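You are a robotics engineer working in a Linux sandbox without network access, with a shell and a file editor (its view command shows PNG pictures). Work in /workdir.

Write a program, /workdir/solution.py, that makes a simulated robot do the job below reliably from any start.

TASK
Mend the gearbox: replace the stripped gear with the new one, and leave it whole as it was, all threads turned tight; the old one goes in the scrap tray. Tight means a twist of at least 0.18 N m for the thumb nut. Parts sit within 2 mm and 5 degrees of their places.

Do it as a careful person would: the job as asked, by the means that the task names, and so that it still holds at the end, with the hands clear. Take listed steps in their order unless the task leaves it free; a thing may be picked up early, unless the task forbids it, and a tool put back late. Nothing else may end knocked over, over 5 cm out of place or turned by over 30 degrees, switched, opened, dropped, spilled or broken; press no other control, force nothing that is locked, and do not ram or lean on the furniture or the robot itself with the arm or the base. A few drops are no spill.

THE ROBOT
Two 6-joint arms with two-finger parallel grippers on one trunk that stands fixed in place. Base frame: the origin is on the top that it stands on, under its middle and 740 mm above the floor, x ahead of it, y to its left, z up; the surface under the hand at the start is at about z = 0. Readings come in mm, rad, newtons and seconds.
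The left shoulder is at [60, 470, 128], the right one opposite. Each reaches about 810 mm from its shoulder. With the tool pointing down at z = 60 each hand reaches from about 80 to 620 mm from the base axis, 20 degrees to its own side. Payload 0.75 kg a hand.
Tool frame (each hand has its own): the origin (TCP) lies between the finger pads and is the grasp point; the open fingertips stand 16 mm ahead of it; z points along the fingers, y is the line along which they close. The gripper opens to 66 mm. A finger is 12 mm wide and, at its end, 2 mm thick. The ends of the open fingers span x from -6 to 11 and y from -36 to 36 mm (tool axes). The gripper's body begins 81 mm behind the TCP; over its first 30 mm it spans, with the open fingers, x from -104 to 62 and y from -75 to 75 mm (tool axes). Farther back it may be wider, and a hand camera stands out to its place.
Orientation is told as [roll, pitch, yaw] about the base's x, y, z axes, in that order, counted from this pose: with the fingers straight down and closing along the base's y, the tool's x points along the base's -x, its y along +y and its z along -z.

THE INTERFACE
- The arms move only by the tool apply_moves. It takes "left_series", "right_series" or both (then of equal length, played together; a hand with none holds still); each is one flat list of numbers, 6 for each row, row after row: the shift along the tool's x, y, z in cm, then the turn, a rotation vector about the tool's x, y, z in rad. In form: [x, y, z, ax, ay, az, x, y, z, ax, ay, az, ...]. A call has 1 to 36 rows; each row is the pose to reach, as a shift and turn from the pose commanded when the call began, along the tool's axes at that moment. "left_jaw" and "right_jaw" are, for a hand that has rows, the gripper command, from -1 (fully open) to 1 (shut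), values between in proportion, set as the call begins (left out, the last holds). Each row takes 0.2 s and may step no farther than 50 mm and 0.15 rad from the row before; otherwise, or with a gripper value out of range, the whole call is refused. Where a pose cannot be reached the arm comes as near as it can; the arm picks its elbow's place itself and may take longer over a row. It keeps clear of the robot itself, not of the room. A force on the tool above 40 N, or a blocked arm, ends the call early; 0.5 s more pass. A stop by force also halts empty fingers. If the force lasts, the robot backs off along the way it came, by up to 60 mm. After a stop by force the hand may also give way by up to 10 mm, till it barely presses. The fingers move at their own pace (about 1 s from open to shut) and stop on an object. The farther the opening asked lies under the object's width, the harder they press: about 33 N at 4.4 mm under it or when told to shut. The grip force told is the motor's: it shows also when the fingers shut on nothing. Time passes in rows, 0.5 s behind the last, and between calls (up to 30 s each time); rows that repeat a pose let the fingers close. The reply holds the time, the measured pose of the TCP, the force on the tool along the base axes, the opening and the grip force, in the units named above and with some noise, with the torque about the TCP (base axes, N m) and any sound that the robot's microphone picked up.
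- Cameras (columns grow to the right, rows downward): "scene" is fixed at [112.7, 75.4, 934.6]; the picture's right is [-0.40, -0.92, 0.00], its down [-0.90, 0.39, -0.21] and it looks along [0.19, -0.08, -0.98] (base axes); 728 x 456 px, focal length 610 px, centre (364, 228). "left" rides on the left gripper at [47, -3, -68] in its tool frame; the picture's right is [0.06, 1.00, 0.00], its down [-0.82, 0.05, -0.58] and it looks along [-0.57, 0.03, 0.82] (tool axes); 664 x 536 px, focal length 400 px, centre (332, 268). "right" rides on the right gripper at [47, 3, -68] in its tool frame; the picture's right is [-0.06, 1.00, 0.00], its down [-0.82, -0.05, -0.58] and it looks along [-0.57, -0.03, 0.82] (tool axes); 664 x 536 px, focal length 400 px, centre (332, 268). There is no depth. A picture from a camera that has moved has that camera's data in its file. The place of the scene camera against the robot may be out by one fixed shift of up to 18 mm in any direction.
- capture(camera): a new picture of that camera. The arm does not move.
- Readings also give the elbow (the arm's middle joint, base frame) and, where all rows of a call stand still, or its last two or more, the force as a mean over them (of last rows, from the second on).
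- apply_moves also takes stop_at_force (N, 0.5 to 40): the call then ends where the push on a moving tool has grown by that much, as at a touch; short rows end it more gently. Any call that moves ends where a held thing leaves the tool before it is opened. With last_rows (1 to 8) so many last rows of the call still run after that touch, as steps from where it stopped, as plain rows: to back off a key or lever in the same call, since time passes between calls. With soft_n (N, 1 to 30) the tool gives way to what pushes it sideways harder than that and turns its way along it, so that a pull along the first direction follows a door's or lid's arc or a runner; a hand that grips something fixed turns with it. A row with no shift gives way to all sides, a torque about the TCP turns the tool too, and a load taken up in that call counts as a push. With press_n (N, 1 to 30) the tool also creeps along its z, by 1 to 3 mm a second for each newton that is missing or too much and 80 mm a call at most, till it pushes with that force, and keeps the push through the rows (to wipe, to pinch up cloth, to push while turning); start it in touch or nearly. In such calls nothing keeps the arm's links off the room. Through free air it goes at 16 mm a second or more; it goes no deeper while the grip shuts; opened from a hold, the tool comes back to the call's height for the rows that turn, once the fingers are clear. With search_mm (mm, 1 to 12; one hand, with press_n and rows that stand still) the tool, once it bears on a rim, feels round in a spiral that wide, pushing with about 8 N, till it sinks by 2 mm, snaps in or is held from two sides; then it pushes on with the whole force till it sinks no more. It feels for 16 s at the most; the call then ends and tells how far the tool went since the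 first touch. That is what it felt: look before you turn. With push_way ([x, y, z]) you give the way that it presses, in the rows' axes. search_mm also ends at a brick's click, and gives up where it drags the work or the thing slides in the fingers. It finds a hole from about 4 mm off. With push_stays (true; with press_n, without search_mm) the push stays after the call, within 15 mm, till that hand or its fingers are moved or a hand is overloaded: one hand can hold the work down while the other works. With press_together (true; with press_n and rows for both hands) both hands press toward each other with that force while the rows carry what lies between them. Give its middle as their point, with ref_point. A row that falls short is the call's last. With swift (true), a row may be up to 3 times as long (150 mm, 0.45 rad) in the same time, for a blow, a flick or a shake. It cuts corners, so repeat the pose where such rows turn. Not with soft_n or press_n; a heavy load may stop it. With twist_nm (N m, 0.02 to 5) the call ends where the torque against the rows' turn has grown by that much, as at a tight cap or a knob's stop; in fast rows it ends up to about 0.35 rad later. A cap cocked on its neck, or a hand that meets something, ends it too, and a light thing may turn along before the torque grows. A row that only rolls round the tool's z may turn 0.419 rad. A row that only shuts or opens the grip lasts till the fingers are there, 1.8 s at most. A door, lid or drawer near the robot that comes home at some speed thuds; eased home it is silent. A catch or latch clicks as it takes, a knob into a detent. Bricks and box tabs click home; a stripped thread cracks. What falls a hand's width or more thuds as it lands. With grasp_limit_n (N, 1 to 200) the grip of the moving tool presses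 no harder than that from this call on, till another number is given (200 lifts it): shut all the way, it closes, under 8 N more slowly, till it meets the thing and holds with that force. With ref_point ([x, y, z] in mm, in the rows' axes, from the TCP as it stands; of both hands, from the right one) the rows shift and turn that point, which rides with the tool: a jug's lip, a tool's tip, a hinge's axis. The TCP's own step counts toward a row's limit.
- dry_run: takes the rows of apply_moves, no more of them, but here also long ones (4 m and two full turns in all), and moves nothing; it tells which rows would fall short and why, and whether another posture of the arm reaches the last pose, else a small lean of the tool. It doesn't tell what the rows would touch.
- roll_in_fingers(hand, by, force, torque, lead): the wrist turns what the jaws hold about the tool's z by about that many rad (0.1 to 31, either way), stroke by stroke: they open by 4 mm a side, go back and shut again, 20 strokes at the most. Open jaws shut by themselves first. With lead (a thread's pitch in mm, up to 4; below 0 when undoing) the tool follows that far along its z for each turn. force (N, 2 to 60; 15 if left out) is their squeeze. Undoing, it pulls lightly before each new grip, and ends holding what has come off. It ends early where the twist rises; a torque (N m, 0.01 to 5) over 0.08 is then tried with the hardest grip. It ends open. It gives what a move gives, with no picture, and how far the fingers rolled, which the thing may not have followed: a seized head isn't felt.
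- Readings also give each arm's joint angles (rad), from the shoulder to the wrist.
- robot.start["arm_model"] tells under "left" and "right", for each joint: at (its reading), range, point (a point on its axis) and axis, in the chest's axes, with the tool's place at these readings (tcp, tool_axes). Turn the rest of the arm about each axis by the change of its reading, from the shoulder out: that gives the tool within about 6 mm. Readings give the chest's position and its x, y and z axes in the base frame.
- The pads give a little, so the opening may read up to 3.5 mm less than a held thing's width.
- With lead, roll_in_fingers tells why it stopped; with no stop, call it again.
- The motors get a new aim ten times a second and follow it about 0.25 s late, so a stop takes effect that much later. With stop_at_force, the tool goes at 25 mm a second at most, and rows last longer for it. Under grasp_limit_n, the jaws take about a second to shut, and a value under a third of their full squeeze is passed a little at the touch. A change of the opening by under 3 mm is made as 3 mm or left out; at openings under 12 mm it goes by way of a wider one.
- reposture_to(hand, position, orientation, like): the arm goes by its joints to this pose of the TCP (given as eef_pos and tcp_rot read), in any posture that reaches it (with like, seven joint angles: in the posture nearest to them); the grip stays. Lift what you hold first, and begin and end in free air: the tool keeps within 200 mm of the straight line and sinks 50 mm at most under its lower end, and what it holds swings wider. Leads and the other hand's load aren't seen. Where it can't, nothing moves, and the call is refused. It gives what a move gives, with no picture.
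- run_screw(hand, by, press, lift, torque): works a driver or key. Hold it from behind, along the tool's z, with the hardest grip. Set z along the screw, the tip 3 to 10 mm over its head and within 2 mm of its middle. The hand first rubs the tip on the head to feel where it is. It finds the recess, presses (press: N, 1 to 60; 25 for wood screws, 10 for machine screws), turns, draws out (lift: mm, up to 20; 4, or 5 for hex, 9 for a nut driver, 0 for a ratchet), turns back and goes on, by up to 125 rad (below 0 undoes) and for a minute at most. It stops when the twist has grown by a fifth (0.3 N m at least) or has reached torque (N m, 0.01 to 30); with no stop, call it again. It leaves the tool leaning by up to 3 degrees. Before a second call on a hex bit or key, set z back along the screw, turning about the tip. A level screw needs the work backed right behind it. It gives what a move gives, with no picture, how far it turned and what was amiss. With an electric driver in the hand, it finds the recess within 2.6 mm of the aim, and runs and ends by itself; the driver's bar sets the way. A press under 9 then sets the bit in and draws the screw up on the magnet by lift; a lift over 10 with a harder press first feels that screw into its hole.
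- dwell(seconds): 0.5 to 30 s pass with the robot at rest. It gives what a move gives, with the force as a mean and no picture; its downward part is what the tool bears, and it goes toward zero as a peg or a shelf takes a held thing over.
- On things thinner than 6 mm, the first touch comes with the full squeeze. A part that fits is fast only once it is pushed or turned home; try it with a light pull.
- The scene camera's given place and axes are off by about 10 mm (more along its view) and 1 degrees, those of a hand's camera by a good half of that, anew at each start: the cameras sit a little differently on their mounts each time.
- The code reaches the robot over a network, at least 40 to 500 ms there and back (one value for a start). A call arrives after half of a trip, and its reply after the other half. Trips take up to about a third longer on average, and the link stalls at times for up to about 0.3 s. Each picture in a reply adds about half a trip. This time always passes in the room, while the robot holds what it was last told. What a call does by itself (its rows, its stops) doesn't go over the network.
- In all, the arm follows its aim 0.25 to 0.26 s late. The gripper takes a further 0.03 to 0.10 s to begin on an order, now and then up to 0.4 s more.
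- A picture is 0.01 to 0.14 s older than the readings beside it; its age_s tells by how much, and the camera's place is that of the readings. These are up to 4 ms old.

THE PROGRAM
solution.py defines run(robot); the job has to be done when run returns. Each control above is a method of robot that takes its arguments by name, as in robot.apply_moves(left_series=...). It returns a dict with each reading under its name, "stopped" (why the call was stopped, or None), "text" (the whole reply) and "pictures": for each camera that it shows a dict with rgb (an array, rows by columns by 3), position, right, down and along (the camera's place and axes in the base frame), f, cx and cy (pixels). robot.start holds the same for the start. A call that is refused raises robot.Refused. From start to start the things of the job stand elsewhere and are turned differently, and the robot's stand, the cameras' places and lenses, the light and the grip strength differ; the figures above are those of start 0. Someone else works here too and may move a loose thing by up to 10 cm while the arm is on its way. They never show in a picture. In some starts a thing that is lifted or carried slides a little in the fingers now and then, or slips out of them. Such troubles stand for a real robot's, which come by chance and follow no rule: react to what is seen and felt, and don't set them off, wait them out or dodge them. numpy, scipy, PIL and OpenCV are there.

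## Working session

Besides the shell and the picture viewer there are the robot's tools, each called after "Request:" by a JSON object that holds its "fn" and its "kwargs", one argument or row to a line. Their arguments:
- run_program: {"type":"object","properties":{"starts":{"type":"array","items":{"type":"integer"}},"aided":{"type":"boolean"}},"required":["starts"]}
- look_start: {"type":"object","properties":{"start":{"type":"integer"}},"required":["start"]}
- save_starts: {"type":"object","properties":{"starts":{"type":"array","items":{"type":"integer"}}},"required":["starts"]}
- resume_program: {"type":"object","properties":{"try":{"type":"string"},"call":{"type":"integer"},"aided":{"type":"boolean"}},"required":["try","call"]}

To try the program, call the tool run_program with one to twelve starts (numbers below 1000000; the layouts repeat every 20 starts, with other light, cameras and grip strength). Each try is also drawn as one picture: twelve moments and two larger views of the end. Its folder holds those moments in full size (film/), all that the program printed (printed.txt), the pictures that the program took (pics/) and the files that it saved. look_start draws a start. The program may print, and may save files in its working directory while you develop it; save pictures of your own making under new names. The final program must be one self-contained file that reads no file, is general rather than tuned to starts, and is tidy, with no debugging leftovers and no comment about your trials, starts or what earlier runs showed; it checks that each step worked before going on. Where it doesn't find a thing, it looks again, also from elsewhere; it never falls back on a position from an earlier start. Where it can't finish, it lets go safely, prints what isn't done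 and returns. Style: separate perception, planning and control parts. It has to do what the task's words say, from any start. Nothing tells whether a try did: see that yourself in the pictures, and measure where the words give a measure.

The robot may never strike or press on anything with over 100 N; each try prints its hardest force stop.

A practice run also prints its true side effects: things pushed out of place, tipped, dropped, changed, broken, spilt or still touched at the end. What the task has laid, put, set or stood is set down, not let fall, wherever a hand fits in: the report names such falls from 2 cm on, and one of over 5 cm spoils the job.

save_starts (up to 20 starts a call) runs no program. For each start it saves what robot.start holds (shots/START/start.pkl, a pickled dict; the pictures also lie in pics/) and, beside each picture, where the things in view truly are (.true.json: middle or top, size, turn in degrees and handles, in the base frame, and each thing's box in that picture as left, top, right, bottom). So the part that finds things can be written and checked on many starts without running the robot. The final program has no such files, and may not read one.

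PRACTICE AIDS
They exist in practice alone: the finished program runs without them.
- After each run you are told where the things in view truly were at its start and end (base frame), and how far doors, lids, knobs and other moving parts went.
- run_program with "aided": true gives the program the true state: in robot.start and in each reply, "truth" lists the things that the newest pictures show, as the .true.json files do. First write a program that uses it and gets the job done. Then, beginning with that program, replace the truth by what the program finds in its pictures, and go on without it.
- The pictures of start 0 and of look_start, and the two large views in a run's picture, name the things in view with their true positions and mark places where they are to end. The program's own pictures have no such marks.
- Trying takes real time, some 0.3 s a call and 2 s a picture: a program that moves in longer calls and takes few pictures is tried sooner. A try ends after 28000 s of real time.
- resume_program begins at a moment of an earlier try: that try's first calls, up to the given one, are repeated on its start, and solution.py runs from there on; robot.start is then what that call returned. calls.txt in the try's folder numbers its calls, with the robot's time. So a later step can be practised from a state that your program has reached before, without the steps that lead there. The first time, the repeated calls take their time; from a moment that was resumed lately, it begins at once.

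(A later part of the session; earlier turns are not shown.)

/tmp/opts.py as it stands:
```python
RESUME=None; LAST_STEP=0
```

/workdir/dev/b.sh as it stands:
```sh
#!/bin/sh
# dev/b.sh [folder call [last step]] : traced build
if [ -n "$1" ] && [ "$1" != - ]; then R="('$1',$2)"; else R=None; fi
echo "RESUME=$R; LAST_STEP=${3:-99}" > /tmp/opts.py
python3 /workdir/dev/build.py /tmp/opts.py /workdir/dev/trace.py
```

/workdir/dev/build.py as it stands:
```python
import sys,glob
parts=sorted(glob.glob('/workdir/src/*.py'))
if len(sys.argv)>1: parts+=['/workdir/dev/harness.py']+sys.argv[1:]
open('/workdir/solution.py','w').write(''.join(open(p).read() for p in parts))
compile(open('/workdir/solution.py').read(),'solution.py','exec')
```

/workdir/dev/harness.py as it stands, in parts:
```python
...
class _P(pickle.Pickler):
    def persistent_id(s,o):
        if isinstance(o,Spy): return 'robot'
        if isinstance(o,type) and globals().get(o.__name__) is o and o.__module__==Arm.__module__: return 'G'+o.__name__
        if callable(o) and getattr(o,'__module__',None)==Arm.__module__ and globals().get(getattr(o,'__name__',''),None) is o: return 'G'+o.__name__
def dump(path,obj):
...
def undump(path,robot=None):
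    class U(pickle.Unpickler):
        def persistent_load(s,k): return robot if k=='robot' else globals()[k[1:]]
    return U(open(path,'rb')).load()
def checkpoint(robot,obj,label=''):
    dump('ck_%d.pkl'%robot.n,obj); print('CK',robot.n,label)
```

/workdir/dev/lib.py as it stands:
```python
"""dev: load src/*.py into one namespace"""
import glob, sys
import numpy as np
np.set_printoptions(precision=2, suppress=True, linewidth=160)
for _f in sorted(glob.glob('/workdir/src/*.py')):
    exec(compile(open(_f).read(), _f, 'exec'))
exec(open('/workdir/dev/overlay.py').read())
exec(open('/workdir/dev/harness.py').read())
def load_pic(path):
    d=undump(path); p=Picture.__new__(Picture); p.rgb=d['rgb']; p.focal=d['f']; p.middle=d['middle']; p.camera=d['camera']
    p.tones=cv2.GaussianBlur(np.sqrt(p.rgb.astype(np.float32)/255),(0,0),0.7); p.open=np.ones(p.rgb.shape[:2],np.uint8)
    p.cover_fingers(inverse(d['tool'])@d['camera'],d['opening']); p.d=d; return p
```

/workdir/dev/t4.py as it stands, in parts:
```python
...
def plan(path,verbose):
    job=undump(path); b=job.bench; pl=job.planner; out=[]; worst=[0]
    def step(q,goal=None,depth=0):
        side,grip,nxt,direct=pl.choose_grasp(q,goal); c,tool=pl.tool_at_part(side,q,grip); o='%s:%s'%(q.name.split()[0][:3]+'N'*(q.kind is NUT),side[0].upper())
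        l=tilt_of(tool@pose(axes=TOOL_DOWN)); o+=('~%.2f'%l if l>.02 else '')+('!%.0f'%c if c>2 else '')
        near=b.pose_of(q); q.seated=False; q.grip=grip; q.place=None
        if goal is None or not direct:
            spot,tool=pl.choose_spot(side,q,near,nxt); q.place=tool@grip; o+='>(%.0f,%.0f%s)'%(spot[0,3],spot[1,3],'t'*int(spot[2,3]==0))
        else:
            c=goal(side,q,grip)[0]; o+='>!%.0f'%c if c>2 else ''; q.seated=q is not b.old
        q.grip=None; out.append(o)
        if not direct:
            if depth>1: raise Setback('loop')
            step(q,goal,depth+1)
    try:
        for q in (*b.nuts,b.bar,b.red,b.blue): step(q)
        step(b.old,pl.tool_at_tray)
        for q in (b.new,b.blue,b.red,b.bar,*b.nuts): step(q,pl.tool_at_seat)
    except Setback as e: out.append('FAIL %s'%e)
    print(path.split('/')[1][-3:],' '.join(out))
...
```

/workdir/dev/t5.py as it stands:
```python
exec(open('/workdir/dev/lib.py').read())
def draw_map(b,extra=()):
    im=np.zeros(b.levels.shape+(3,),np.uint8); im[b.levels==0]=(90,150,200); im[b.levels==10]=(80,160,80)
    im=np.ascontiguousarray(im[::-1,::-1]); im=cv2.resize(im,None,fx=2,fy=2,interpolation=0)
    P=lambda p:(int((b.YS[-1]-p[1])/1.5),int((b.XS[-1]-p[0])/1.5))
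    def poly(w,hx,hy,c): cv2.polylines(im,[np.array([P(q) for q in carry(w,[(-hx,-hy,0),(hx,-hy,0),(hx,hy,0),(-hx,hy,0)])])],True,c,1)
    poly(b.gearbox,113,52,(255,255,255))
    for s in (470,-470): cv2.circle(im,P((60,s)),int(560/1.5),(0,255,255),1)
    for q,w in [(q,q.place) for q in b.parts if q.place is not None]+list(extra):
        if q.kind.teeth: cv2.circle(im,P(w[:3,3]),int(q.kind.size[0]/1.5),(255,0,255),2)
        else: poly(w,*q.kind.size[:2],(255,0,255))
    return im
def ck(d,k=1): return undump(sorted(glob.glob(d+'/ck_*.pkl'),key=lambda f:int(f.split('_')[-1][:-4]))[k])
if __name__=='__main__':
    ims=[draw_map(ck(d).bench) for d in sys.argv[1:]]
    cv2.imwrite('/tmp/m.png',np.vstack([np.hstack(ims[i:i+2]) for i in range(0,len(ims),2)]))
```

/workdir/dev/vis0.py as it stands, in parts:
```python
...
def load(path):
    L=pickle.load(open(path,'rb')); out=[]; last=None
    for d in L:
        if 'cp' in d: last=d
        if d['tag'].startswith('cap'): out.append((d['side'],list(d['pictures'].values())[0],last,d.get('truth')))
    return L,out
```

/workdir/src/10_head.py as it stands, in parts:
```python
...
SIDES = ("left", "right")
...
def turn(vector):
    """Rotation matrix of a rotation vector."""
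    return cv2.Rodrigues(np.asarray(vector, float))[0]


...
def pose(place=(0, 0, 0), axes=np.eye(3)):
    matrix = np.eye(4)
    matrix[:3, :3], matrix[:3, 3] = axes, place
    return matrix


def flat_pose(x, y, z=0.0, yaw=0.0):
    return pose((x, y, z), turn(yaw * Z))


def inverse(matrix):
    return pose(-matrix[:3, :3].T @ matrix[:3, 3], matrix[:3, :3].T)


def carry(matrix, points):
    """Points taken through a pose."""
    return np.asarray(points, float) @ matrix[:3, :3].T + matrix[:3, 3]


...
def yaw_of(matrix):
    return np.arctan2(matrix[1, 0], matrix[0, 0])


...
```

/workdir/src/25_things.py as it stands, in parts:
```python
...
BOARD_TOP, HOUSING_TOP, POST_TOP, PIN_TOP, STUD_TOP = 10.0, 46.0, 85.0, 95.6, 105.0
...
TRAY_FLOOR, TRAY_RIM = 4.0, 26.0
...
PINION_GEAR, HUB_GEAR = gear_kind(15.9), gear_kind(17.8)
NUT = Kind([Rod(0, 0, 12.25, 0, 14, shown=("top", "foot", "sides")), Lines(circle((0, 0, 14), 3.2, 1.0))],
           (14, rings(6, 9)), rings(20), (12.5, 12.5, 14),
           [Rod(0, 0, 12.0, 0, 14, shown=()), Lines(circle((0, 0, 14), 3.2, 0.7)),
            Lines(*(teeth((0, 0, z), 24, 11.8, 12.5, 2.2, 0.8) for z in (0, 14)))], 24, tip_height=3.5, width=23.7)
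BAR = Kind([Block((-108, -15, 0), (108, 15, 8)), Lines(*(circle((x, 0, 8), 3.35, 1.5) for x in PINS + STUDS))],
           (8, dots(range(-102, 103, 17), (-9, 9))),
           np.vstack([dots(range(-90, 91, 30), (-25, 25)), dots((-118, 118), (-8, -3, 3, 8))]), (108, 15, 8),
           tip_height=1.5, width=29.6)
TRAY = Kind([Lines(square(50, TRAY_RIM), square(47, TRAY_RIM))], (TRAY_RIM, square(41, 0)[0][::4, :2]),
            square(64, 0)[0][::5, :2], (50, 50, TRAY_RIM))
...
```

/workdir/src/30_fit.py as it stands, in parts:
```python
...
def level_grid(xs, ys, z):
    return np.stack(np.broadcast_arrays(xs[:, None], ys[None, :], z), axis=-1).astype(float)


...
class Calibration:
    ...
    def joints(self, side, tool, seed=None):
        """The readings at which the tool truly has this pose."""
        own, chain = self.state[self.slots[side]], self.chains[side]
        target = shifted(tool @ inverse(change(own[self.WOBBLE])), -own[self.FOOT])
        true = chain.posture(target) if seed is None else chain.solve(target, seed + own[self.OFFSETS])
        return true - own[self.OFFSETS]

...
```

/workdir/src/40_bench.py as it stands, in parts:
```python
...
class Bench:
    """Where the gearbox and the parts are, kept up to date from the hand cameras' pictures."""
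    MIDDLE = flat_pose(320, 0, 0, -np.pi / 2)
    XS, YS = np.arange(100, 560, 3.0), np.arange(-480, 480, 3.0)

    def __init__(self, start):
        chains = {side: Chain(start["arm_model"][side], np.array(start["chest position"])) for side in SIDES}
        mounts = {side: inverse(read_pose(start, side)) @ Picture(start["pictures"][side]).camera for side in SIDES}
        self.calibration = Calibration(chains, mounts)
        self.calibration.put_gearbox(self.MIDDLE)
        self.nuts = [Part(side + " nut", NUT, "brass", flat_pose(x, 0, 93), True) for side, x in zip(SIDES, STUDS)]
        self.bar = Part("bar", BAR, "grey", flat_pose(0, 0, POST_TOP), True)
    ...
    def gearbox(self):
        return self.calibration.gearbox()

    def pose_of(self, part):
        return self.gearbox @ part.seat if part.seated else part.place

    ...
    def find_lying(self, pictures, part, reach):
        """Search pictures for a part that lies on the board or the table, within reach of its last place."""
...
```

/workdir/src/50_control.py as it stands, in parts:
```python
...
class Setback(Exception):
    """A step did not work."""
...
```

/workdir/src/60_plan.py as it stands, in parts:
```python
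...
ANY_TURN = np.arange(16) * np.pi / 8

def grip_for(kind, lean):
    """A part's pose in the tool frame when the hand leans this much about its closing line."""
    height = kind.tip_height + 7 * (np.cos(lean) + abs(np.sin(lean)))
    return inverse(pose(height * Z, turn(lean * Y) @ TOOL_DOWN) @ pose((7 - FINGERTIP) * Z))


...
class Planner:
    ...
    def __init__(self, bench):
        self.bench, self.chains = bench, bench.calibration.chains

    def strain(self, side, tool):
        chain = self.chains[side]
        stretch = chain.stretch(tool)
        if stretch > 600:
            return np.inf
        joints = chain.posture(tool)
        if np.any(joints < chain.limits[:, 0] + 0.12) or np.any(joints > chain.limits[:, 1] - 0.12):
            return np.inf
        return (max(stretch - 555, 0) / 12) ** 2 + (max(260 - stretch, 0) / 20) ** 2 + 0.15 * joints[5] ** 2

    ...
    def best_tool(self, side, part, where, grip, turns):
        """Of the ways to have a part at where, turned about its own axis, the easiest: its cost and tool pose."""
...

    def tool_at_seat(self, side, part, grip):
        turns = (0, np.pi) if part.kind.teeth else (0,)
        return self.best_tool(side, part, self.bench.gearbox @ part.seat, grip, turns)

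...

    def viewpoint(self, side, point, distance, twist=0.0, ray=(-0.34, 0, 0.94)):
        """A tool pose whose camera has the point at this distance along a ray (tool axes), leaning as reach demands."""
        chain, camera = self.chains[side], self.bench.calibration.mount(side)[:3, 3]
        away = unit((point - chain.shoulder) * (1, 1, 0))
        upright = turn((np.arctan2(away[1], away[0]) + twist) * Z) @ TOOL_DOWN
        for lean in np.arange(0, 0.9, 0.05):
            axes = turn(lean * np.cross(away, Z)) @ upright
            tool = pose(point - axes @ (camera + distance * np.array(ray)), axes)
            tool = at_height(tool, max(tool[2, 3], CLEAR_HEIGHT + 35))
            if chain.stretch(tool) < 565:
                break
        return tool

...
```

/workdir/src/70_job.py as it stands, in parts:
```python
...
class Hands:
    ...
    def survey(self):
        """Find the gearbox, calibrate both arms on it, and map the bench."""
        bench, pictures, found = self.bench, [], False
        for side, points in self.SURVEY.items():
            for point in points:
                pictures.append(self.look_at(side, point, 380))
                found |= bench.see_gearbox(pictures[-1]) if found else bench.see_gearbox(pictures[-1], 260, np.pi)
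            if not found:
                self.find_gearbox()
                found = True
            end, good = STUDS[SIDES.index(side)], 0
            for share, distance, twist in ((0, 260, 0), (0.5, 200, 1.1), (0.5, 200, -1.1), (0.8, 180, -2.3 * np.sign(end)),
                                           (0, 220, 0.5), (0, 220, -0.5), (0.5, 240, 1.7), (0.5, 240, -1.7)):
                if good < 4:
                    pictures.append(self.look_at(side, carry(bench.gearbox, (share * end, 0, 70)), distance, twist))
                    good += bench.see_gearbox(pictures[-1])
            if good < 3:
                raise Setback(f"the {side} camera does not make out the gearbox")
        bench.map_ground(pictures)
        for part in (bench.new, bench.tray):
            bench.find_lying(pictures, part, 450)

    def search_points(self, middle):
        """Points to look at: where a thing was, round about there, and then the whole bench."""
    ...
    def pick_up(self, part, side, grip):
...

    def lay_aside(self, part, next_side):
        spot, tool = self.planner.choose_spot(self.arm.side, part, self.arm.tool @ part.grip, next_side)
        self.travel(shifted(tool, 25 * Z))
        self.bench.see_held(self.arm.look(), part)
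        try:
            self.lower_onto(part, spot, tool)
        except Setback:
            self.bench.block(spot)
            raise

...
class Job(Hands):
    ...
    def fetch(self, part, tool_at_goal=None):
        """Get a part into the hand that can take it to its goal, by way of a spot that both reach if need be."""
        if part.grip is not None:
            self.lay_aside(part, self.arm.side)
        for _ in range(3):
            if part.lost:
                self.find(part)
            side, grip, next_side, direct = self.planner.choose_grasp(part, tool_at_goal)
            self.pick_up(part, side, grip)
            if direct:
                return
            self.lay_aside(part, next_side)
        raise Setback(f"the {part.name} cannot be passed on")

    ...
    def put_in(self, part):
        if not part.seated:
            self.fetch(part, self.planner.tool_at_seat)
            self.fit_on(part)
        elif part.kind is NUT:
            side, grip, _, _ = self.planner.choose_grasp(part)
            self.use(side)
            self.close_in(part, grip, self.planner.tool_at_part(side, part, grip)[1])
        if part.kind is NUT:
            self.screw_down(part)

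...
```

View /tmp/m.png

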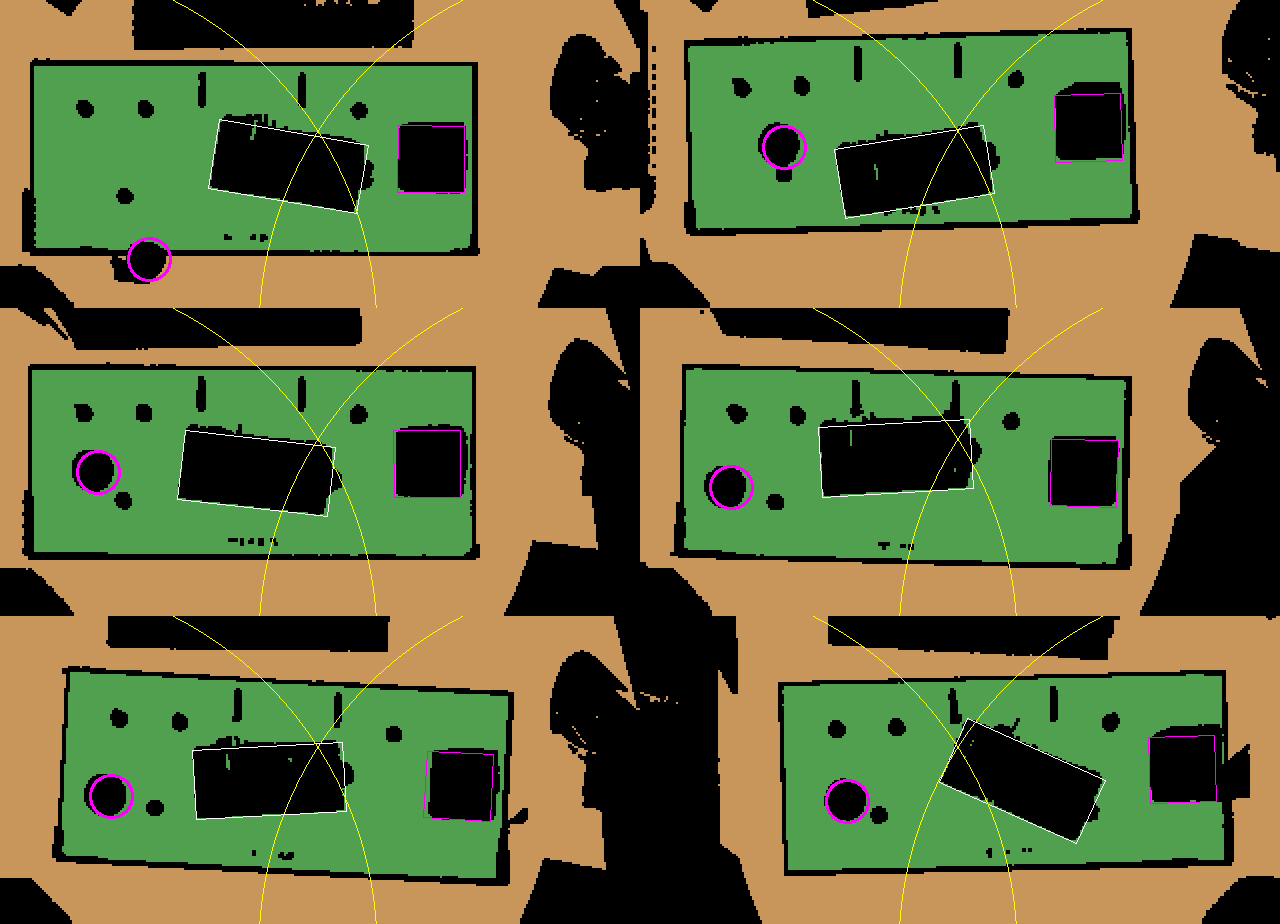

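```bash
cd /workdir; python3 - <<'E'
p='dev/harness.py'; s=open(p).read()
s=s.replace("""        if isinstance(o,Spy): return 'robot'
""","""        if isinstance(o,Spy): return 'robot'
        if isinstance(o,Kind): return 'G'+[k for k in ('PINION_GEAR','HUB_GEAR','NUT','BAR','TRAY') if globals()[k] is o][0]
""")
s=s.replace("""    return U(open(path,'rb')).load()
""","""    o=U(open(path,'rb')).load()
    if hasattr(o,'bench'):
        for q in o.bench.parts: q.kind=min((PINION_GEAR,HUB_GEAR,NUT,BAR,TRAY),key=lambda k:abs(k.width-q.kind.width))
    return o
""")
open(p,'w').write(s)

p='src/60_plan.py'; s=open(p).read()
a=s.index("    def tool_at_seat(self"); b=s.index("    def viewpoint(self")
new='''    def tool_at_spot(self, side, part, grip, spot):
        return self.best_tool(side, part, spot, grip, ANY_TURN if part.kind.teeth else (0,))

    def tool_at_seat(self, side, part, grip):
        return self.best_tool(side, part, self.bench.gearbox @ part.seat, grip, (0, np.pi) if part.kind.teeth else (0,))

    def tool_at_tray(self, side, part, grip):
        return self.tool_at_spot(side, part, grip, flat_pose(*self.bench.tray.place[:2, 3], BOARD_TOP + TRAY_FLOOR))

    def tool_at_part(self, side, part, grip):
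        return self.tool_at_seat(side, part, grip) if part.seated else self.tool_at_spot(side, part, grip, part.place)

    def grips(self, part, upright=False):
        """The grips that a part can be held with, each with a cost for its lean."""
        return [(grip_for(part.kind, lean) @ flat_pose(0, 0, 0, flip), (lean / 0.1) ** 2)
                for lean in ((0,) if upright else (0, -0.15, 0.15, -0.3, 0.3))
                for flip in ((0,) if part.kind.teeth else (0, np.pi))]

    def ease(self, side, part, spot):
        """The cost of the best grasp that this hand has on a part at a spot."""
        return min(cost + self.tool_at_spot(side, part, grip, spot)[0] for grip, cost in self.grips(part))

    def choose_grasp(self, part, tool_at_goal=None):
        """The hand and the grip to fetch a part with; and the hand to pass it on to, if that is needed."""
        def costs(tool_at, ways):
            return np.array([tool_at(side, part, grip)[0] for side, grip, _ in ways])

        def tool_at_relay(side, part, grip):
            return self.tool_at_spot(side, part, grip, self.relay)

        ways = [(side, grip, cost) for side in SIDES for grip, cost in self.grips(part)]
        leaning = np.array([cost for _, _, cost in ways])
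        awry = np.where((leaning > 0) & (part.kind is NUT), np.inf, 0)
        fetch = leaning + costs(self.tool_at_part, ways) + (awry if part.seated else 0)
        total, next_side = fetch, None
        if tool_at_goal:
            bring, relay = costs(tool_at_goal, ways) + awry, costs(tool_at_relay, ways)
            first, second = fetch + relay, leaning + relay + bring
            total = fetch + bring
            if first.min() + second.min() + 8 < total.min():
                total, next_side = first, ways[second.argmin()][0]
        if not total.min() < self.TOO_HARD:
            raise Setback(f"the {part.name} is out of reach")
        return *ways[total.argmin()][:2], next_side

    def spots(self, part, sides, near):
        """Bare, level spots for a part, as poses with costs; those first that suit these hands and lie near."""
        bench = self.bench
        grid = level_grid(bench.XS, bench.YS, 0.0)
        local = np.abs(carry(inverse(bench.gearbox), grid))
        ahead = grid[..., 0] - bench.gearbox[0, 3]
        bare = ((local[..., 0] > 140) | (local[..., 1] > 60)) & ((bench.levels == BOARD_TOP) | (ahead < -60))
        taken = [(other.kind, other.place) for other in bench.parts
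                 if other is not part and other.place is not None and not other.lost]
        if len(sides) == 1:
            taken += [(other.kind, spot) for other, spot in self.reserved.items() if other is not part]
        for kind, place in taken:
            offsets = np.abs(carry(inverse(place), grid + place[2, 3] * Z))
            bare &= np.any(offsets[..., :2] > np.maximum(np.add(kind.size[:2], 4), 24), axis=-1)
        cost = np.linalg.norm(grid[..., :2] - near[:2, 3], axis=-1) / 100 + 1.5 * (bench.levels == 0)
        cost += excess(110 - np.hypot(np.maximum(local[..., 0] - 94, 0), local[..., 1]), 15)
        cost += excess(ahead - 20, 35) + excess(170 - grid[..., 0], 25)
        for side in sides:
            away = np.linalg.norm((grid - self.chains[side].shoulder)[..., :2], axis=-1)
            cost += excess(away - 460, 40) + excess(280 - away, 30)
        around = level_grid(*[np.arange(-126, 127, 3.0)] * 2, 0.0)
        found = []
        for swing in (0.0,) if part.kind.teeth else np.arange(-8, 8) * np.pi / 16:
            yaw = yaw_of(near) + swing
            room = (np.linalg.norm(around, axis=-1) < max(part.kind.size[0] + 8, 32) if part.kind.teeth
                    else np.all(np.abs(around @ turn(yaw * Z))[..., :2] < np.add(part.kind.size[:2], (8, 14)), axis=-1))
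            fits = sum(cv2.erode(np.uint8(bare & (bench.levels == level)), np.uint8(room), borderValue=0)
                       for level in (0.0, BOARD_TOP))
            costs = np.where(fits, cost + 0.3 * abs(swing), np.inf)
            for _ in range(8):
                i, j = np.unravel_index(costs.argmin(), costs.shape)
                if np.isfinite(costs[i, j]):
                    found.append((costs[i, j], flat_pose(bench.XS[i], bench.YS[j], bench.levels[i, j], yaw)))
                costs[max(i - 7, 0):i + 7, max(j - 7, 0):j + 7] = np.inf
        return sorted(found, key=lambda entry: entry[0])[:16]

    def choose_spot(self, side, part, grip, near, next_side=None):
        """Where a hand lays a part down, maybe for the other to take it up: the spot and the tool's pose."""
        best = self.TOO_HARD, None, None
        for cost, spot in self.spots(part, {side, next_side or side}, near):
            if cost < best[0]:
                effort, tool = self.tool_at_spot(side, part, grip, spot)
                cost += effort + (self.ease(next_side, part, spot) if next_side else 0)
                best = min(best, (cost, spot, tool), key=lambda option: option[0])
        if best[1] is None:
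            self.reserved = {}
            raise Setback(f"there is no room to lay the {part.name} down")
        return best[1:]

    def reserve_room(self):
        """Set room aside for passing a gear from hand to hand, and for the bar, before small parts take it."""
        bench = self.bench
        options = [(cost + sum(self.ease(side, bench.old, spot) for side in SIDES), spot)
                   for cost, spot in self.spots(bench.old, SIDES, bench.gearbox)[:6]]
        self.relay = min(options, key=lambda option: option[0], default=(0, self.relay))[1]
        self.reserved = {bench.old: self.relay}
        side, grip, _ = self.choose_grasp(bench.bar)
        self.reserved[bench.bar] = self.choose_spot(side, bench.bar, grip, bench.pose_of(bench.bar))[0]

'''
s=s[:a]+new+s[b:]
s=s.replace("""        self.bench, self.chains = bench, bench.calibration.chains
""","""        self.bench, self.chains = bench, bench.calibration.chains
        self.relay, self.reserved = flat_pose(150, 0), {}
""")
s=s.replace("""def grip_for(kind, lean):""",'''def excess(amount, scale):
    """A cost that grows with the square of an amount, once that is above zero."""
    return (np.maximum(amount, 0) / scale) ** 2


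def grip_for(kind, lean):''')
s=s.replace("return (max(stretch - 555, 0) / 12) ** 2 + (max(260 - stretch, 0) / 20) ** 2 + 0.15 * joints[5] ** 2","return excess(stretch - 555, 12) + excess(260 - stretch, 20) + 0.15 * joints[5] ** 2")
open(p,'w').write(s)

p='src/40_bench.py'; s=open(p).read()
s=s.replace("np.arange(100, 560, 3.0)","np.arange(70, 560, 3.0)")
open(p,'w').write(s)

p='src/70_job.py'; s=open(p).read()
s=s.replace("""    def lay_aside(self, part, next_side):
        spot, tool = self.planner.choose_spot(self.arm.side, part, self.arm.tool @ part.grip, next_side)""","""    def lay_aside(self, part, next_side=None):
        spot, tool = self.planner.choose_spot(self.arm.side, part, part.grip, self.arm.tool @ part.grip, next_side)""")
s=s.replace("self.lay_aside(part, self.arm.side)","self.lay_aside(part)")
s=s.replace("""            side, grip, next_side, direct = self.planner.choose_grasp(part, tool_at_goal)
            self.pick_up(part, side, grip)
            if direct:""","""            side, grip, next_side = self.planner.choose_grasp(part, tool_at_goal)
            self.pick_up(part, side, grip)
            if not next_side:""")
s=s.replace("side, grip, _, _ = self.planner.choose_grasp(part)","side, grip, _ = self.planner.choose_grasp(part)")
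s=s.replace("""            bench.find_lying(pictures, part, 450)
""","""            bench.find_lying(pictures, part, 450)
        self.planner.reserve_room()
""")
open(p,'w').write(s)

p='dev/t4.py'; s=open(p).read()
s=s.replace("side,grip,nxt,direct=pl.choose_grasp(q,goal);","side,grip,nxt=pl.choose_grasp(q,goal); direct=not nxt;").replace("pl.choose_spot(side,q,near,nxt)","pl.choose_spot(side,q,grip,near,nxt)")
s=s.replace("out=[]; worst=[0]","out=[]; worst=[0]\n    if b.levels.shape[0]<len(b.XS): b.levels=np.vstack([b.levels[:1]]*10+[b.levels])\n    pl.relay,pl.reserved=flat_pose(150,0),{}; t=time.time(); pl.reserve_room(); out.append('%.1fs'%(time.time()-t))")
open(p,'w').write(s)
E
timeout 550 python3 dev/t4.py runs/027_start10?
```

```text
100 9.6s lefN:L>(352,237) rigN:R>(223,-132) bar:L>(286,252) red:L>(313,372) blu:L>(136,78t) str:L>(136,0t) str:R new:L~0.22 blu:L red:L bar:L lefN:L rigN:R
101 7.5s lefN:L>(250,261) rigN:R>(277,-129) bar:L>(169,159t) red:L>(307,336) blu:L>(385,186) str:L>(169,3t) str:R new:L blu:L red:L bar:L lefN:L rigN:R
102 6.4s lefN:L>(229,243) rigN:R>(223,-78) bar:L>(145,159t) red:L>(235,330) blu:L>(424,129) str:L>(142,3t) str:R new:L blu:L red:L bar:L lefN:L rigN:R
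103 7.0s lefN:L>(346,345) rigN:R>(292,-132) bar:L>(364,282) red:L>(190,78t) blu:L>(169,150t) str:L>(169,-6t) str:R new:L~0.21 blu:L red:L bar:L lefN:L rigN:R
104 6.5s lefN:L>(274,93) rigN:R>(289,-189) bar:R~0.15>(202,-156t) red:R>(289,-255) blu:R~0.15>(139,-72t) str:L~0.15>(169,0t) str:R new:L~0.06 blu:R~0.15 red:R bar:R~0.15 lefN:L rigN:R
105 8.6s lefN:L>(214,246) rigN:R>(283,-114) bar:L>(139,159t) red:L>(313,264) blu:L>(364,60) str:L>(127,3t) str:R new:L blu:L red:L bar:L lefN:L rigN:R
106 8.1s lefN:L>(352,294) rigN:R!7>(259,-75) bar:L>(229,240) red:L>(364,369) blu:L>(139,153t) str:L>(223,3) str:R new:L blu:L red:L bar:L lefN:L rigN:R>!7
107 5.3s lefN:L>(223,237) rigN:R>(334,-126) bar:L>(142,168t) red:L>(358,258) blu:L>(130,15t) str:L>(217,-27) str:R new:L blu:L red:L bar:L lefN:L rigN:R
108 8.9s lefN:L>(394,237) rigN:R!2>(283,-72) bar:L~0.15>(196,156t) red:L~0.15!6>(397,309) blu:L~0.15>(136,204t) str:L>(169,0t) str:R new:L~0.14 blu:L~0.15 red:L~0.15>!6 bar:L~0.15 lefN:L rigN:R>!2
109 7.5s lefN:R!6>(352,-249) rigN:R>(241,-282) bar:R>(145,-96t) red:R>(142,-249t) blu:R>(421,-279) str:R new:L~0.05>(226,3) new:R blu:R red:R bar:R lefN:R>!6 rigN:R
```

```bash
cd /workdir; dev/b.sh
```

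```text
(no output)
```

Request:
{"fn": "run_program", "kwargs": {
  "starts": [100,104,109],
  "aided": true
}}

```text
start 100: the program ran to its end; ended at 1038 s after 478 calls; force stops 0; side effects: none; picture: runs/028_start100/film.png
truly, at the start (base frame, mm): gearbox housing middle [326.0, 35.0, 58.0], turned -100.0 degrees; new gear middle [167.0, 261.0, 16.0], turned -119.0 degrees; blue gear middle [312.0, 48.0, 65.0], turned -100.0 degrees; red gear middle [305.0, 10.0, 73.0], turned -100.0 degrees; bridge bar middle [312.0, 48.0, 89.0], turned -100.0 degrees; thumb nut middle [328.0, 141.0, 100.0], turned -100.0 degrees; thumb nut middle [296.0, -45.0, 100.0], turned -100.0 degrees; stripped gear middle [318.0, 87.0, 57.0], turned -100.0 degrees; scrap top [324.0, -167.0, 14.0], turned -90.0 degrees; scrap tray middle [324.0, -167.0, 23.0], turned -90.0 degrees; repair board middle [325.0, 101.0, 9.0], turned -90.0 degrees; gearbox leaflet middle [581.0, 71.0, 133.0], turned -89.0 degrees; duster middle [375.0, -421.0, 16.0], its own corners [[297.0, -471.0, 1.0], [269.0, -394.0, 10.0], [463.0, -411.0, 1.0], [377.0, -510.0, 4.0]], 30% lying open
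truly, at the end (base frame, mm): gearbox housing middle [326.0, 36.0, 58.0], turned -100.0 degrees; new gear middle [319.0, 86.0, 57.0], turned -129.0 degrees; blue gear middle [312.0, 48.0, 65.0], turned -102.0 degrees; red gear middle [305.0, 10.0, 73.0], turned -103.0 degrees; bridge bar middle [289.0, 253.0, 14.0], turned -134.0 degrees; thumb nut middle [357.0, 244.0, 17.0], turned -83.0 degrees; thumb nut middle [228.0, -130.0, 17.0], turned -86.0 degrees; stripped gear middle [325.0, -166.0, 24.0], turned -118.0 degrees; scrap top [324.0, -167.0, 14.0], turned -90.0 degrees; duster middle [375.0, -421.0, 16.0], its own corners [[297.0, -471.0, 1.0], [269.0, -394.0, 10.0], [463.0, -411.0, 1.0], [377.0, -510.0, 4.0]], 30% lying open; scrap tray middle [324.0, -167.0, 23.0], turned -90.0 degrees; orange club t-shirt middle [350.0, 613.0, 39.0], its own corners (two of the hem, then the upper outer ends) [[354.0, 694.0, 6.0], [373.0, 618.0, 5.0], [251.0, 597.0, 5.0], [423.0, 674.0, 7.0]], the middle of its top edge [297.0, 521.0, 6.0], 17% lying open; laundry tub middle [340.0, 622.0, 45.0], turned -180.0 degrees; repair board middle [325.0, 101.0, 9.0], turned -90.0 degrees
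Setback: the bar has been moved.
Setback: the bar has been moved.
Setback: the bar has been moved.
Setback: the bar is not where it was.
Setback: the bar has been moved.
Setback: the bar is not where it was.
Setback: the bar has been moved.
Not done: fit the bar
real 1206 s

start 104: the program ran to its end; ended at 1451 s after 890 calls; force stops 0; side effects: none; picture: runs/028_start104/film.png
truly, at the start (base frame, mm): gearbox housing middle [381.0, -17.0, 58.0], turned -102.0 degrees; new gear middle [353.0, 188.0, 24.0], turned 133.0 degrees; blue gear middle [367.0, -4.0, 65.0], turned -102.0 degrees; red gear middle [359.0, -42.0, 73.0], turned -102.0 degrees; bridge bar middle [367.0, -4.0, 89.0], turned -102.0 degrees; thumb nut middle [386.0, 88.0, 100.0], turned -102.0 degrees; thumb nut middle [348.0, -96.0, 100.0], turned -102.0 degrees; stripped gear middle [375.0, 34.0, 57.0], turned -102.0 degrees; scrap top [385.0, -257.0, 14.0], turned -89.0 degrees; repair board middle [380.0, 11.0, 9.0], turned -89.0 degrees; scrap tray middle [385.0, -257.0, 23.0], turned -89.0 degrees; gearbox leaflet middle [656.0, 24.0, 133.0], turned -90.0 degrees; duster middle [424.0, -521.0, 16.0], its own corners [[346.0, -571.0, 1.0], [319.0, -495.0, 10.0], [513.0, -511.0, 1.0], [427.0, -610.0, 4.0]], 30% lying open
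truly, at the end (base frame, mm): gearbox housing middle [381.0, -17.0, 58.0], turned -102.0 degrees; new gear middle [375.0, 34.0, 57.0], turned 77.0 degrees; blue gear middle [367.0, -4.0, 65.0], turned -105.0 degrees; red gear middle [359.0, -42.0, 73.0], turned -107.0 degrees; bridge bar middle [189.0, -183.0, 4.0], turned -68.0 degrees; thumb nut middle [279.0, 108.0, 17.0], turned -113.0 degrees; thumb nut middle [296.0, -209.0, 17.0], turned -140.0 degrees; stripped gear middle [386.0, -254.0, 24.0], turned -118.0 degrees; scrap top [385.0, -257.0, 14.0], turned -89.0 degrees; orange club t-shirt middle [400.0, 513.0, 39.0], its own corners (two of the hem, then the upper outer ends) [[405.0, 594.0, 6.0], [423.0, 518.0, 5.0], [302.0, 497.0, 5.0], [473.0, 574.0, 7.0]], the middle of its top edge [348.0, 421.0, 6.0], 17% lying open; scrap tray middle [385.0, -257.0, 23.0], turned -89.0 degrees; laundry tub middle [390.0, 522.0, 45.0], turned 180.0 degrees; duster middle [424.0, -521.0, 16.0], its own corners [[346.0, -571.0, 1.0], [319.0, -495.0, 10.0], [513.0, -511.0, 1.0], [427.0, -610.0, 4.0]], 30% lying open
Setback: the bar has been moved.
Setback: the bar does not go on.
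Setback: the bar does not go on.
Setback: the bar does not go on.
Setback: the bar is not where it was.
Setback: the bar has been moved.
Setback: the bar is not where it was.
Not done: fit the bar
real 1914 s

start 109: the program ran to its end; ended at 2089 s after 1330 calls; force stops 0; side effects: gb bridge is still touched; picture: runs/028_start109/film.png
truly, at the start (base frame, mm): gearbox housing middle [324.0, -116.0, 58.0], turned -115.0 degrees; new gear middle [286.0, 163.0, 20.0], turned 17.0 degrees; blue gear middle [313.0, -100.0, 65.0], turned -115.0 degrees; red gear middle [297.0, -136.0, 73.0], turned -115.0 degrees; bridge bar middle [313.0, -100.0, 89.0], turned -115.0 degrees; thumb nut middle [352.0, -15.0, 100.0], turned -115.0 degrees; thumb nut middle [274.0, -186.0, 100.0], turned -115.0 degrees; stripped gear middle [329.0, -65.0, 57.0], turned -115.0 degrees; scrap top [329.0, -344.0, 14.0], turned -89.0 degrees; orange club t-shirt middle [350.0, 463.0, 39.0], its own corners (two of the hem, then the upper outer ends) [[354.0, 544.0, 6.0], [373.0, 468.0, 5.0], [251.0, 447.0, 5.0], [423.0, 524.0, 7.0]], the middle of its top edge [297.0, 371.0, 6.0], 17% lying open; laundry tub middle [340.0, 472.0, 45.0], turned -180.0 degrees; scrap tray middle [329.0, -344.0, 23.0], turned -89.0 degrees; duster middle [375.0, -571.0, 16.0], its own corners [[297.0, -621.0, 1.0], [269.0, -544.0, 10.0], [463.0, -561.0, 1.0], [377.0, -660.0, 4.0]], 30% lying open
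truly, at the end (base frame, mm): gearbox housing middle [324.0, -116.0, 58.0], turned -115.0 degrees; new gear middle [329.0, -65.0, 57.0], turned -10.0 degrees; blue gear middle [313.0, -101.0, 65.0], turned -118.0 degrees; red gear middle [297.0, -136.0, 73.0], turned -118.0 degrees; bridge bar middle [224.0, -379.0, 284.0], turned 179.0 degrees; thumb nut middle [354.0, -253.0, 17.0], turned -139.0 degrees; thumb nut middle [243.0, -286.0, 17.0], turned 38.0 degrees; stripped gear middle [329.0, -343.0, 24.0], turned -158.0 degrees; scrap top [329.0, -344.0, 14.0], turned -89.0 degrees; scrap tray middle [329.0, -344.0, 23.0], turned -89.0 degrees; orange club t-shirt middle [350.0, 463.0, 39.0], its own corners (two of the hem, then the upper outer ends) [[354.0, 544.0, 6.0], [373.0, 468.0, 5.0], [251.0, 447.0, 5.0], [423.0, 524.0, 7.0]], the middle of its top edge [297.0, 371.0, 6.0], 17% lying open; laundry tub middle [340.0, 472.0, 45.0], turned -180.0 degrees; duster middle [375.0, -571.0, 16.0], its own corners [[297.0, -621.0, 1.0], [269.0, -544.0, 10.0], [463.0, -561.0, 1.0], [377.0, -660.0, 4.0]], 30% lying open; repair board middle [325.0, -76.0, 9.0], turned -89.0 degrees
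Setback: the new gear has been moved.
Setback: the bar has been moved.
Setback: the bar does not go on.
Setback: the bar does not go on.
Setback: the bar does not go on.
Setback: the bar does not go on.
Setback: the bar does not go on.
Setback: the bar does not go on.
Not done: fit the bar
real 2700 s
```

```bash
cd /workdir; grep -n "STEP" runs/028_start100/trace.txt | cut -c1-80; sed -n '/STEP 10/,$p' runs/028_start100/trace.txt | cut -c1-190 | head -40
```

```text
3:#1 t3 == STEP 0 survey CK
22:#31 t99 == STEP 1 take_out left nut CK
63:#133 t297 == STEP 2 take_out right nut CK
108:#231 t491 == STEP 3 take_out bar CK
120:#254 t539 == STEP 4 take_out red gear CK
132:#275 t582 == STEP 5 take_out blue gear CK
144:#295 t622 == STEP 6 scrap stripped gear CK
170:#345 t728 == STEP 7 put_in new gear CK
190:#374 t787 == STEP 8 put_in blue gear CK
210:#400 t840 == STEP 9 put_in red gear CK
230:#432 t902 == STEP 10 put_in bar CK
#432 t902 == STEP 10 put_in bar CK
#432 t902   choose_grasp bar  = left [ 0.   0.  17.5] None
#432 t902 > pick_up bar left [ 0.   0.  17.5]
#436 t910   fit_part  bar [253.1 213.2  10. ]  = [258.3 222.3  11.4] [0.76 n195 c8 d(-10.2 -2.0 1.4|0.1 -0.9)]
#436 t910   find_lying  bar 140 = True
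#436 t910 !! pick_up the bar has been moved
#436 t910 > recover
#438 t915   choose_grasp bar  = left [ 0.   0.  17.5] None
#438 t915 > pick_up bar left [ 0.   0.  17.5]
#441 t919   fit_part  bar [218.3 174.8  10. ]  = None [0.54 n218 c6 d(-7.8 -3.8 -0.3|0.2 1.1)]
#441 t919   fit_part  bar [240.8 202.3  10. ]  = [246.9 210.9   9.9] [0.57 n178 c12 d(-10.6 -0.4 -0.1|0.1 1.5)]
#441 t919   find_lying  bar 140 = True
#443 t925   fit_part  bar [246.9 210.9   9.9]  = None [0.52 n170 c0 d(-0.8 -0.2 0.5|0.2 -1.1)]
#443 t925   fit_part  bar [216.9 173.4  10. ]  = None [0.41 n205 c7 d(-3.4 -3.7 -0.8|0.1 1.1)]
#443 t925   fit_part  bar [239.4 200.9  10. ]  = None [0.52 n170 c15 d(-13.1 -0.2 0.2|0.2 0.4)]
#443 t925   fit_part  bar [256.9 225.9  10. ]  = [258.2 223.2  10.5] [0.66 n145 c6 d(1.4 2.7 0.5|0.1 -1.2)]
#443 t925   find_lying  bar 140 = True
#443 t925 !! pick_up the bar has been moved
#443 t925 > recover
#445 t937   choose_grasp bar  = left [ 0.   0.  17.5] None
#445 t937 > pick_up bar left [ 0.   0.  17.5]
#448 t941   fit_part  bar [238.2 200.7  10. ]  = [246.9 210.8   9.8] [0.57 n179 c12 d(-13.3 -0.0 -0.2|0.2 1.0)]
#448 t941   find_lying  bar 140 = True
#450 t946   fit_part  bar [246.9 210.8   9.8]  = None [0.52 n170 c0 d(-1.2 -0.3 0.4|0.1 -0.9)]
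#450 t946   fit_part  bar [216.9 175.8  10. ]  = None [0.40 n205 c5 d(-2.2 -2.3 -0.5|-0.1 0.8)]
#450 t946   fit_part  bar [239.4 200.8  10. ]  = None [0.51 n170 c12 d(-13.4 -1.1 0.1|0.2 0.3)]
#450 t946   fit_part  bar [259.4 223.3  10. ]  = [258.3 223.2  10.4] [0.66 n145 c0 d(0.9 -0.7 0.4|0.3 -0.8)]
#450 t946   find_lying  bar 140 = True
#450 t946 !! pick_up the bar has been moved
#450 t946 > recover
#452 t958   choose_grasp bar  = left [ 0.   0.  17.5] None
#452 t958 > pick_up bar left [ 0.   0.  17.5]
#455 t962   fit_part  bar [238.3 200.7  10. ]  = [246.7 210.5   9.4] [0.57 n179 c12 d(-12.9 -0.1 -0.6|0.3 1.8)]
#455 t962   find_lying  bar 140 = True
#457 t966   fit_part  bar [246.7 210.5   9.4]  = None [0.51 n168 c1 d(-1.3 -0.3 0.6|0.4 -1.2)]
#457 t966   fit_part  bar [216.7 173.   10. ]  = None [0.39 n208 c6 d(0.0 -4.4 0.2|0.1 0.0)]
#457 t966   fit_part  bar [251.7 215.5  10. ]  = None [0.54 n147 c7 d(-4.6 -0.0 0.2|0.3 1.2)]
#457 t966   fit_part  bar [231.7 193.   10. ]  = None [0.47 n183 c1 d(-1.5 -1.4 0.5|0.1 -0.3)]
#457 t966   find_lying  bar 140 = False
#457 t966 !! pick_up the bar is not where it was
```

```bash
cd /workdir; sed -n '/STEP 10/,$p' runs/028_start104/trace.txt | cut -c1-170 | head -60
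```

```text
#424 t776 == STEP 10 put_in bar CK
#424 t776   choose_grasp bar  = right [ 1.4  0.  18.4] None
#424 t776 > pick_up bar right [ 1.4  0.  18.4]
#428 t783   fit_part  bar [ 202.3 -125.9   10. ]  = [ 203.1 -118.2    2.1] [0.67 n187 c6 d(-7.7 0.7 -7.9|-0.2 -0.4)]
#428 t783   find_lying  bar 140 = True
#428 t783 !! pick_up the bar has been moved
#428 t783 > recover
#430 t788   choose_grasp bar  = right [ 1.4  0.  18.4] None
#430 t788 > pick_up bar right [ 1.4  0.  18.4]
#433 t792   fit_part  bar [203.1 -90.7  10. ]  = None [0.46 n183 c4 d(-5.2 -0.0 -7.6|-0.1 -0.3)]
#433 t792   fit_part  bar [203.1 -58.2  10. ]  = None [0.38 n217 c3 d(-2.6 0.3 -4.7|-0.3 2.1)]
#433 t792   fit_part  bar [ 203.1 -123.2   10. ]  = [ 202.8 -118.1    2.7] [0.58 n148 c5 d(-5.1 -0.1 -7.3|-0.2 -0.2)]
#433 t792   find_lying  bar 140 = True
#435 t799   fit_part  bar [ 202.8 -118.1    2.7]  = [ 202.8 -117.4    0.8] [0.64 n171 c1 d(-0.7 -0.0 -1.9|-0.2 0.0)]
#436 t801   settle 0 0.66 stretch 364
#440 t808   fit_part  bar [ 202.5 -119.1  119.7]  = [ 202.5 -118.5  119.3] [0.63 n158 c4 d(-0.6 -0.0 -0.4|-0.0 2.8)]
#440 t808 > fit_on bar
#444 t814   fit_part  bar [365.2  -3.8 121.6]  = [365.2  -3.6 121.8] [0.68 n159 c0 d(-0.1 -0.0 0.1|0.0 0.7)]
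#444 t814   see_gearbox  = True [0.96 n62 c0 d(-0.3 0.2 0.0|0.0 0.0)]
#445 t817   settle 0 0.89 stretch 575
#446 t817   fit_part  bar [365.8  -3.5 109.9]  = [365.8  -3.6 109.8] [0.64 n158 c0 d(0.1 0.0 -0.2|0.1 -0.6)]
#446 t817   see_gearbox  = True [0.94 n61 c0 d(-0.2 0.0 0.1|0.0 0.0)]
#451 t824   settle 5 0.48 stretch 574
#453 t826   fit_part  bar [365.1  -2.9  99.7]  = [365.1  -3.   99.8] [0.66 n158 c3 d(0.1 -0.0 0.1|0.1 -2.6)]
#453 t826   see_gearbox  = True [0.97 n73 c0 d(0.3 -0.2 0.0|0.0 -0.0)]
#458 t834   settle 3 0.40 stretch 565
#459 t834   fit_part  bar [364.8  -4.1 109.4]  = [364.8  -4.  109.5] [0.63 n158 c0 d(-0.1 -0.0 0.1|-0.1 0.5)]
#459 t834   see_gearbox  = True [0.96 n60 c0 d(-0.1 0.2 0.1|0.0 0.0)]
#465 t842   settle 6 1.42 stretch 566
#467 t844   fit_part  bar [365.3  -3.1 101.4]  = [365.3  -3.4 101.3] [0.63 n158 c2 d(0.3 0.0 -0.1|-0.1 -2.1)]
#467 t844   see_gearbox  = True [0.97 n61 c0 d(-0.0 -0.0 0.0|-0.0 -0.0)]
#469 t847   settle 0 0.67 stretch 559
#470 t847   fit_part  bar [365.3  -3.5 108.2]  = [365.3  -3.5 108.2] [0.67 n158 c0 d(0.0 0.0 -0.0|0.1 -0.1)]
#470 t847   see_gearbox  = True [0.95 n61 c0 d(0.1 0.0 0.1|0.0 -0.0)]
#476 t856   settle 6 1.37 stretch 559
#478 t858   fit_part  bar [364.9  -3.4  99.7]  = [364.9  -3.5  99.8] [0.62 n159 c4 d(0.1 -0.0 0.1|-0.1 -2.7)]
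#478 t858   see_gearbox  = True [0.96 n73 c1 d(0.0 0.0 0.2|0.0 -0.0)]
#482 t864   settle 2 0.75 stretch 549
#483 t864   fit_part  bar [365.2  -4.3 109.7]  = [365.2  -4.6 109.5] [0.70 n160 c1 d(0.3 0.0 -0.2|0.3 -0.9)]
#483 t864   see_gearbox  = True [0.96 n59 c0 d(-0.0 -0.1 0.0|-0.0 0.0)]
#489 t872   settle 6 0.83 stretch 546
#491 t874   fit_part  bar [364.7  -4.3 104.5]  = [364.7  -4.4 104.4] [0.71 n161 c0 d(0.1 0.0 -0.1|0.1 -0.9)]
#491 t874   see_gearbox  = True [0.97 n58 c0 d(0.0 0.2 0.0|0.0 -0.0)]
#493 t878   settle 0 0.59 stretch 545
#494 t878   fit_part  bar [365.1  -2.6 109.5]  = [365.1  -2.6 109.6] [0.71 n161 c0 d(-0.0 -0.0 0.1|-0.2 0.2)]
#494 t878   see_gearbox  = True [0.96 n57 c0 d(-0.0 -0.1 0.1|-0.0 0.0)]
#496 t881   settle 2 0.37 stretch 546
#498 t883   fit_part  bar [365.6  -2.8 101.7]  = [365.6  -2.8 101.7] [0.69 n160 c2 d(0.1 0.0 0.0|0.1 -1.9)]
#498 t883   see_gearbox  = True [0.96 n58 c0 d(0.1 -0.0 0.0|-0.0 -0.0)]
#500 t886   settle 0 0.44 stretch 539
#501 t886   fit_part  bar [366.3  -4.  109.6]  = [366.3  -4.1 109.5] [0.70 n159 c0 d(0.1 0.0 -0.1|-0.0 -0.5)]
#501 t886   see_gearbox  = True [0.97 n57 c0 d(-0.0 0.0 0.1|0.0 0.0)]
#501 t886   settle 0 0.50 stretch 537
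#503 t890   fit_part  bar [365.5  -3.5  99.8]  = [365.4  -3.5  99.9] [0.69 n160 c3 d(-0.0 -0.0 0.1|-0.0 -2.6)]
#503 t890   see_gearbox  = True [0.97 n71 c0 d(0.2 -0.0 0.1|0.0 -0.0)]
#506 t894   settle 1 0.61 stretch 527
#507 t894   fit_part  bar [363.7  -4.3 108.8]  = [363.6  -4.7 108.6] [0.67 n159 c0 d(0.3 0.0 -0.2|-0.0 -0.9)]
#507 t894   see_gearbox  = True [0.97 n57 c0 d(0.0 -0.1 0.1|-0.0 0.0)]
#513 t903   settle 6 1.08 stretch 524
#515 t905   fit_part  bar [364.5  -2.2 101.4]  = [364.4  -2.4 101.4] [0.71 n159 c3 d(0.2 0.0 0.0|0.0 -2.5)]
```

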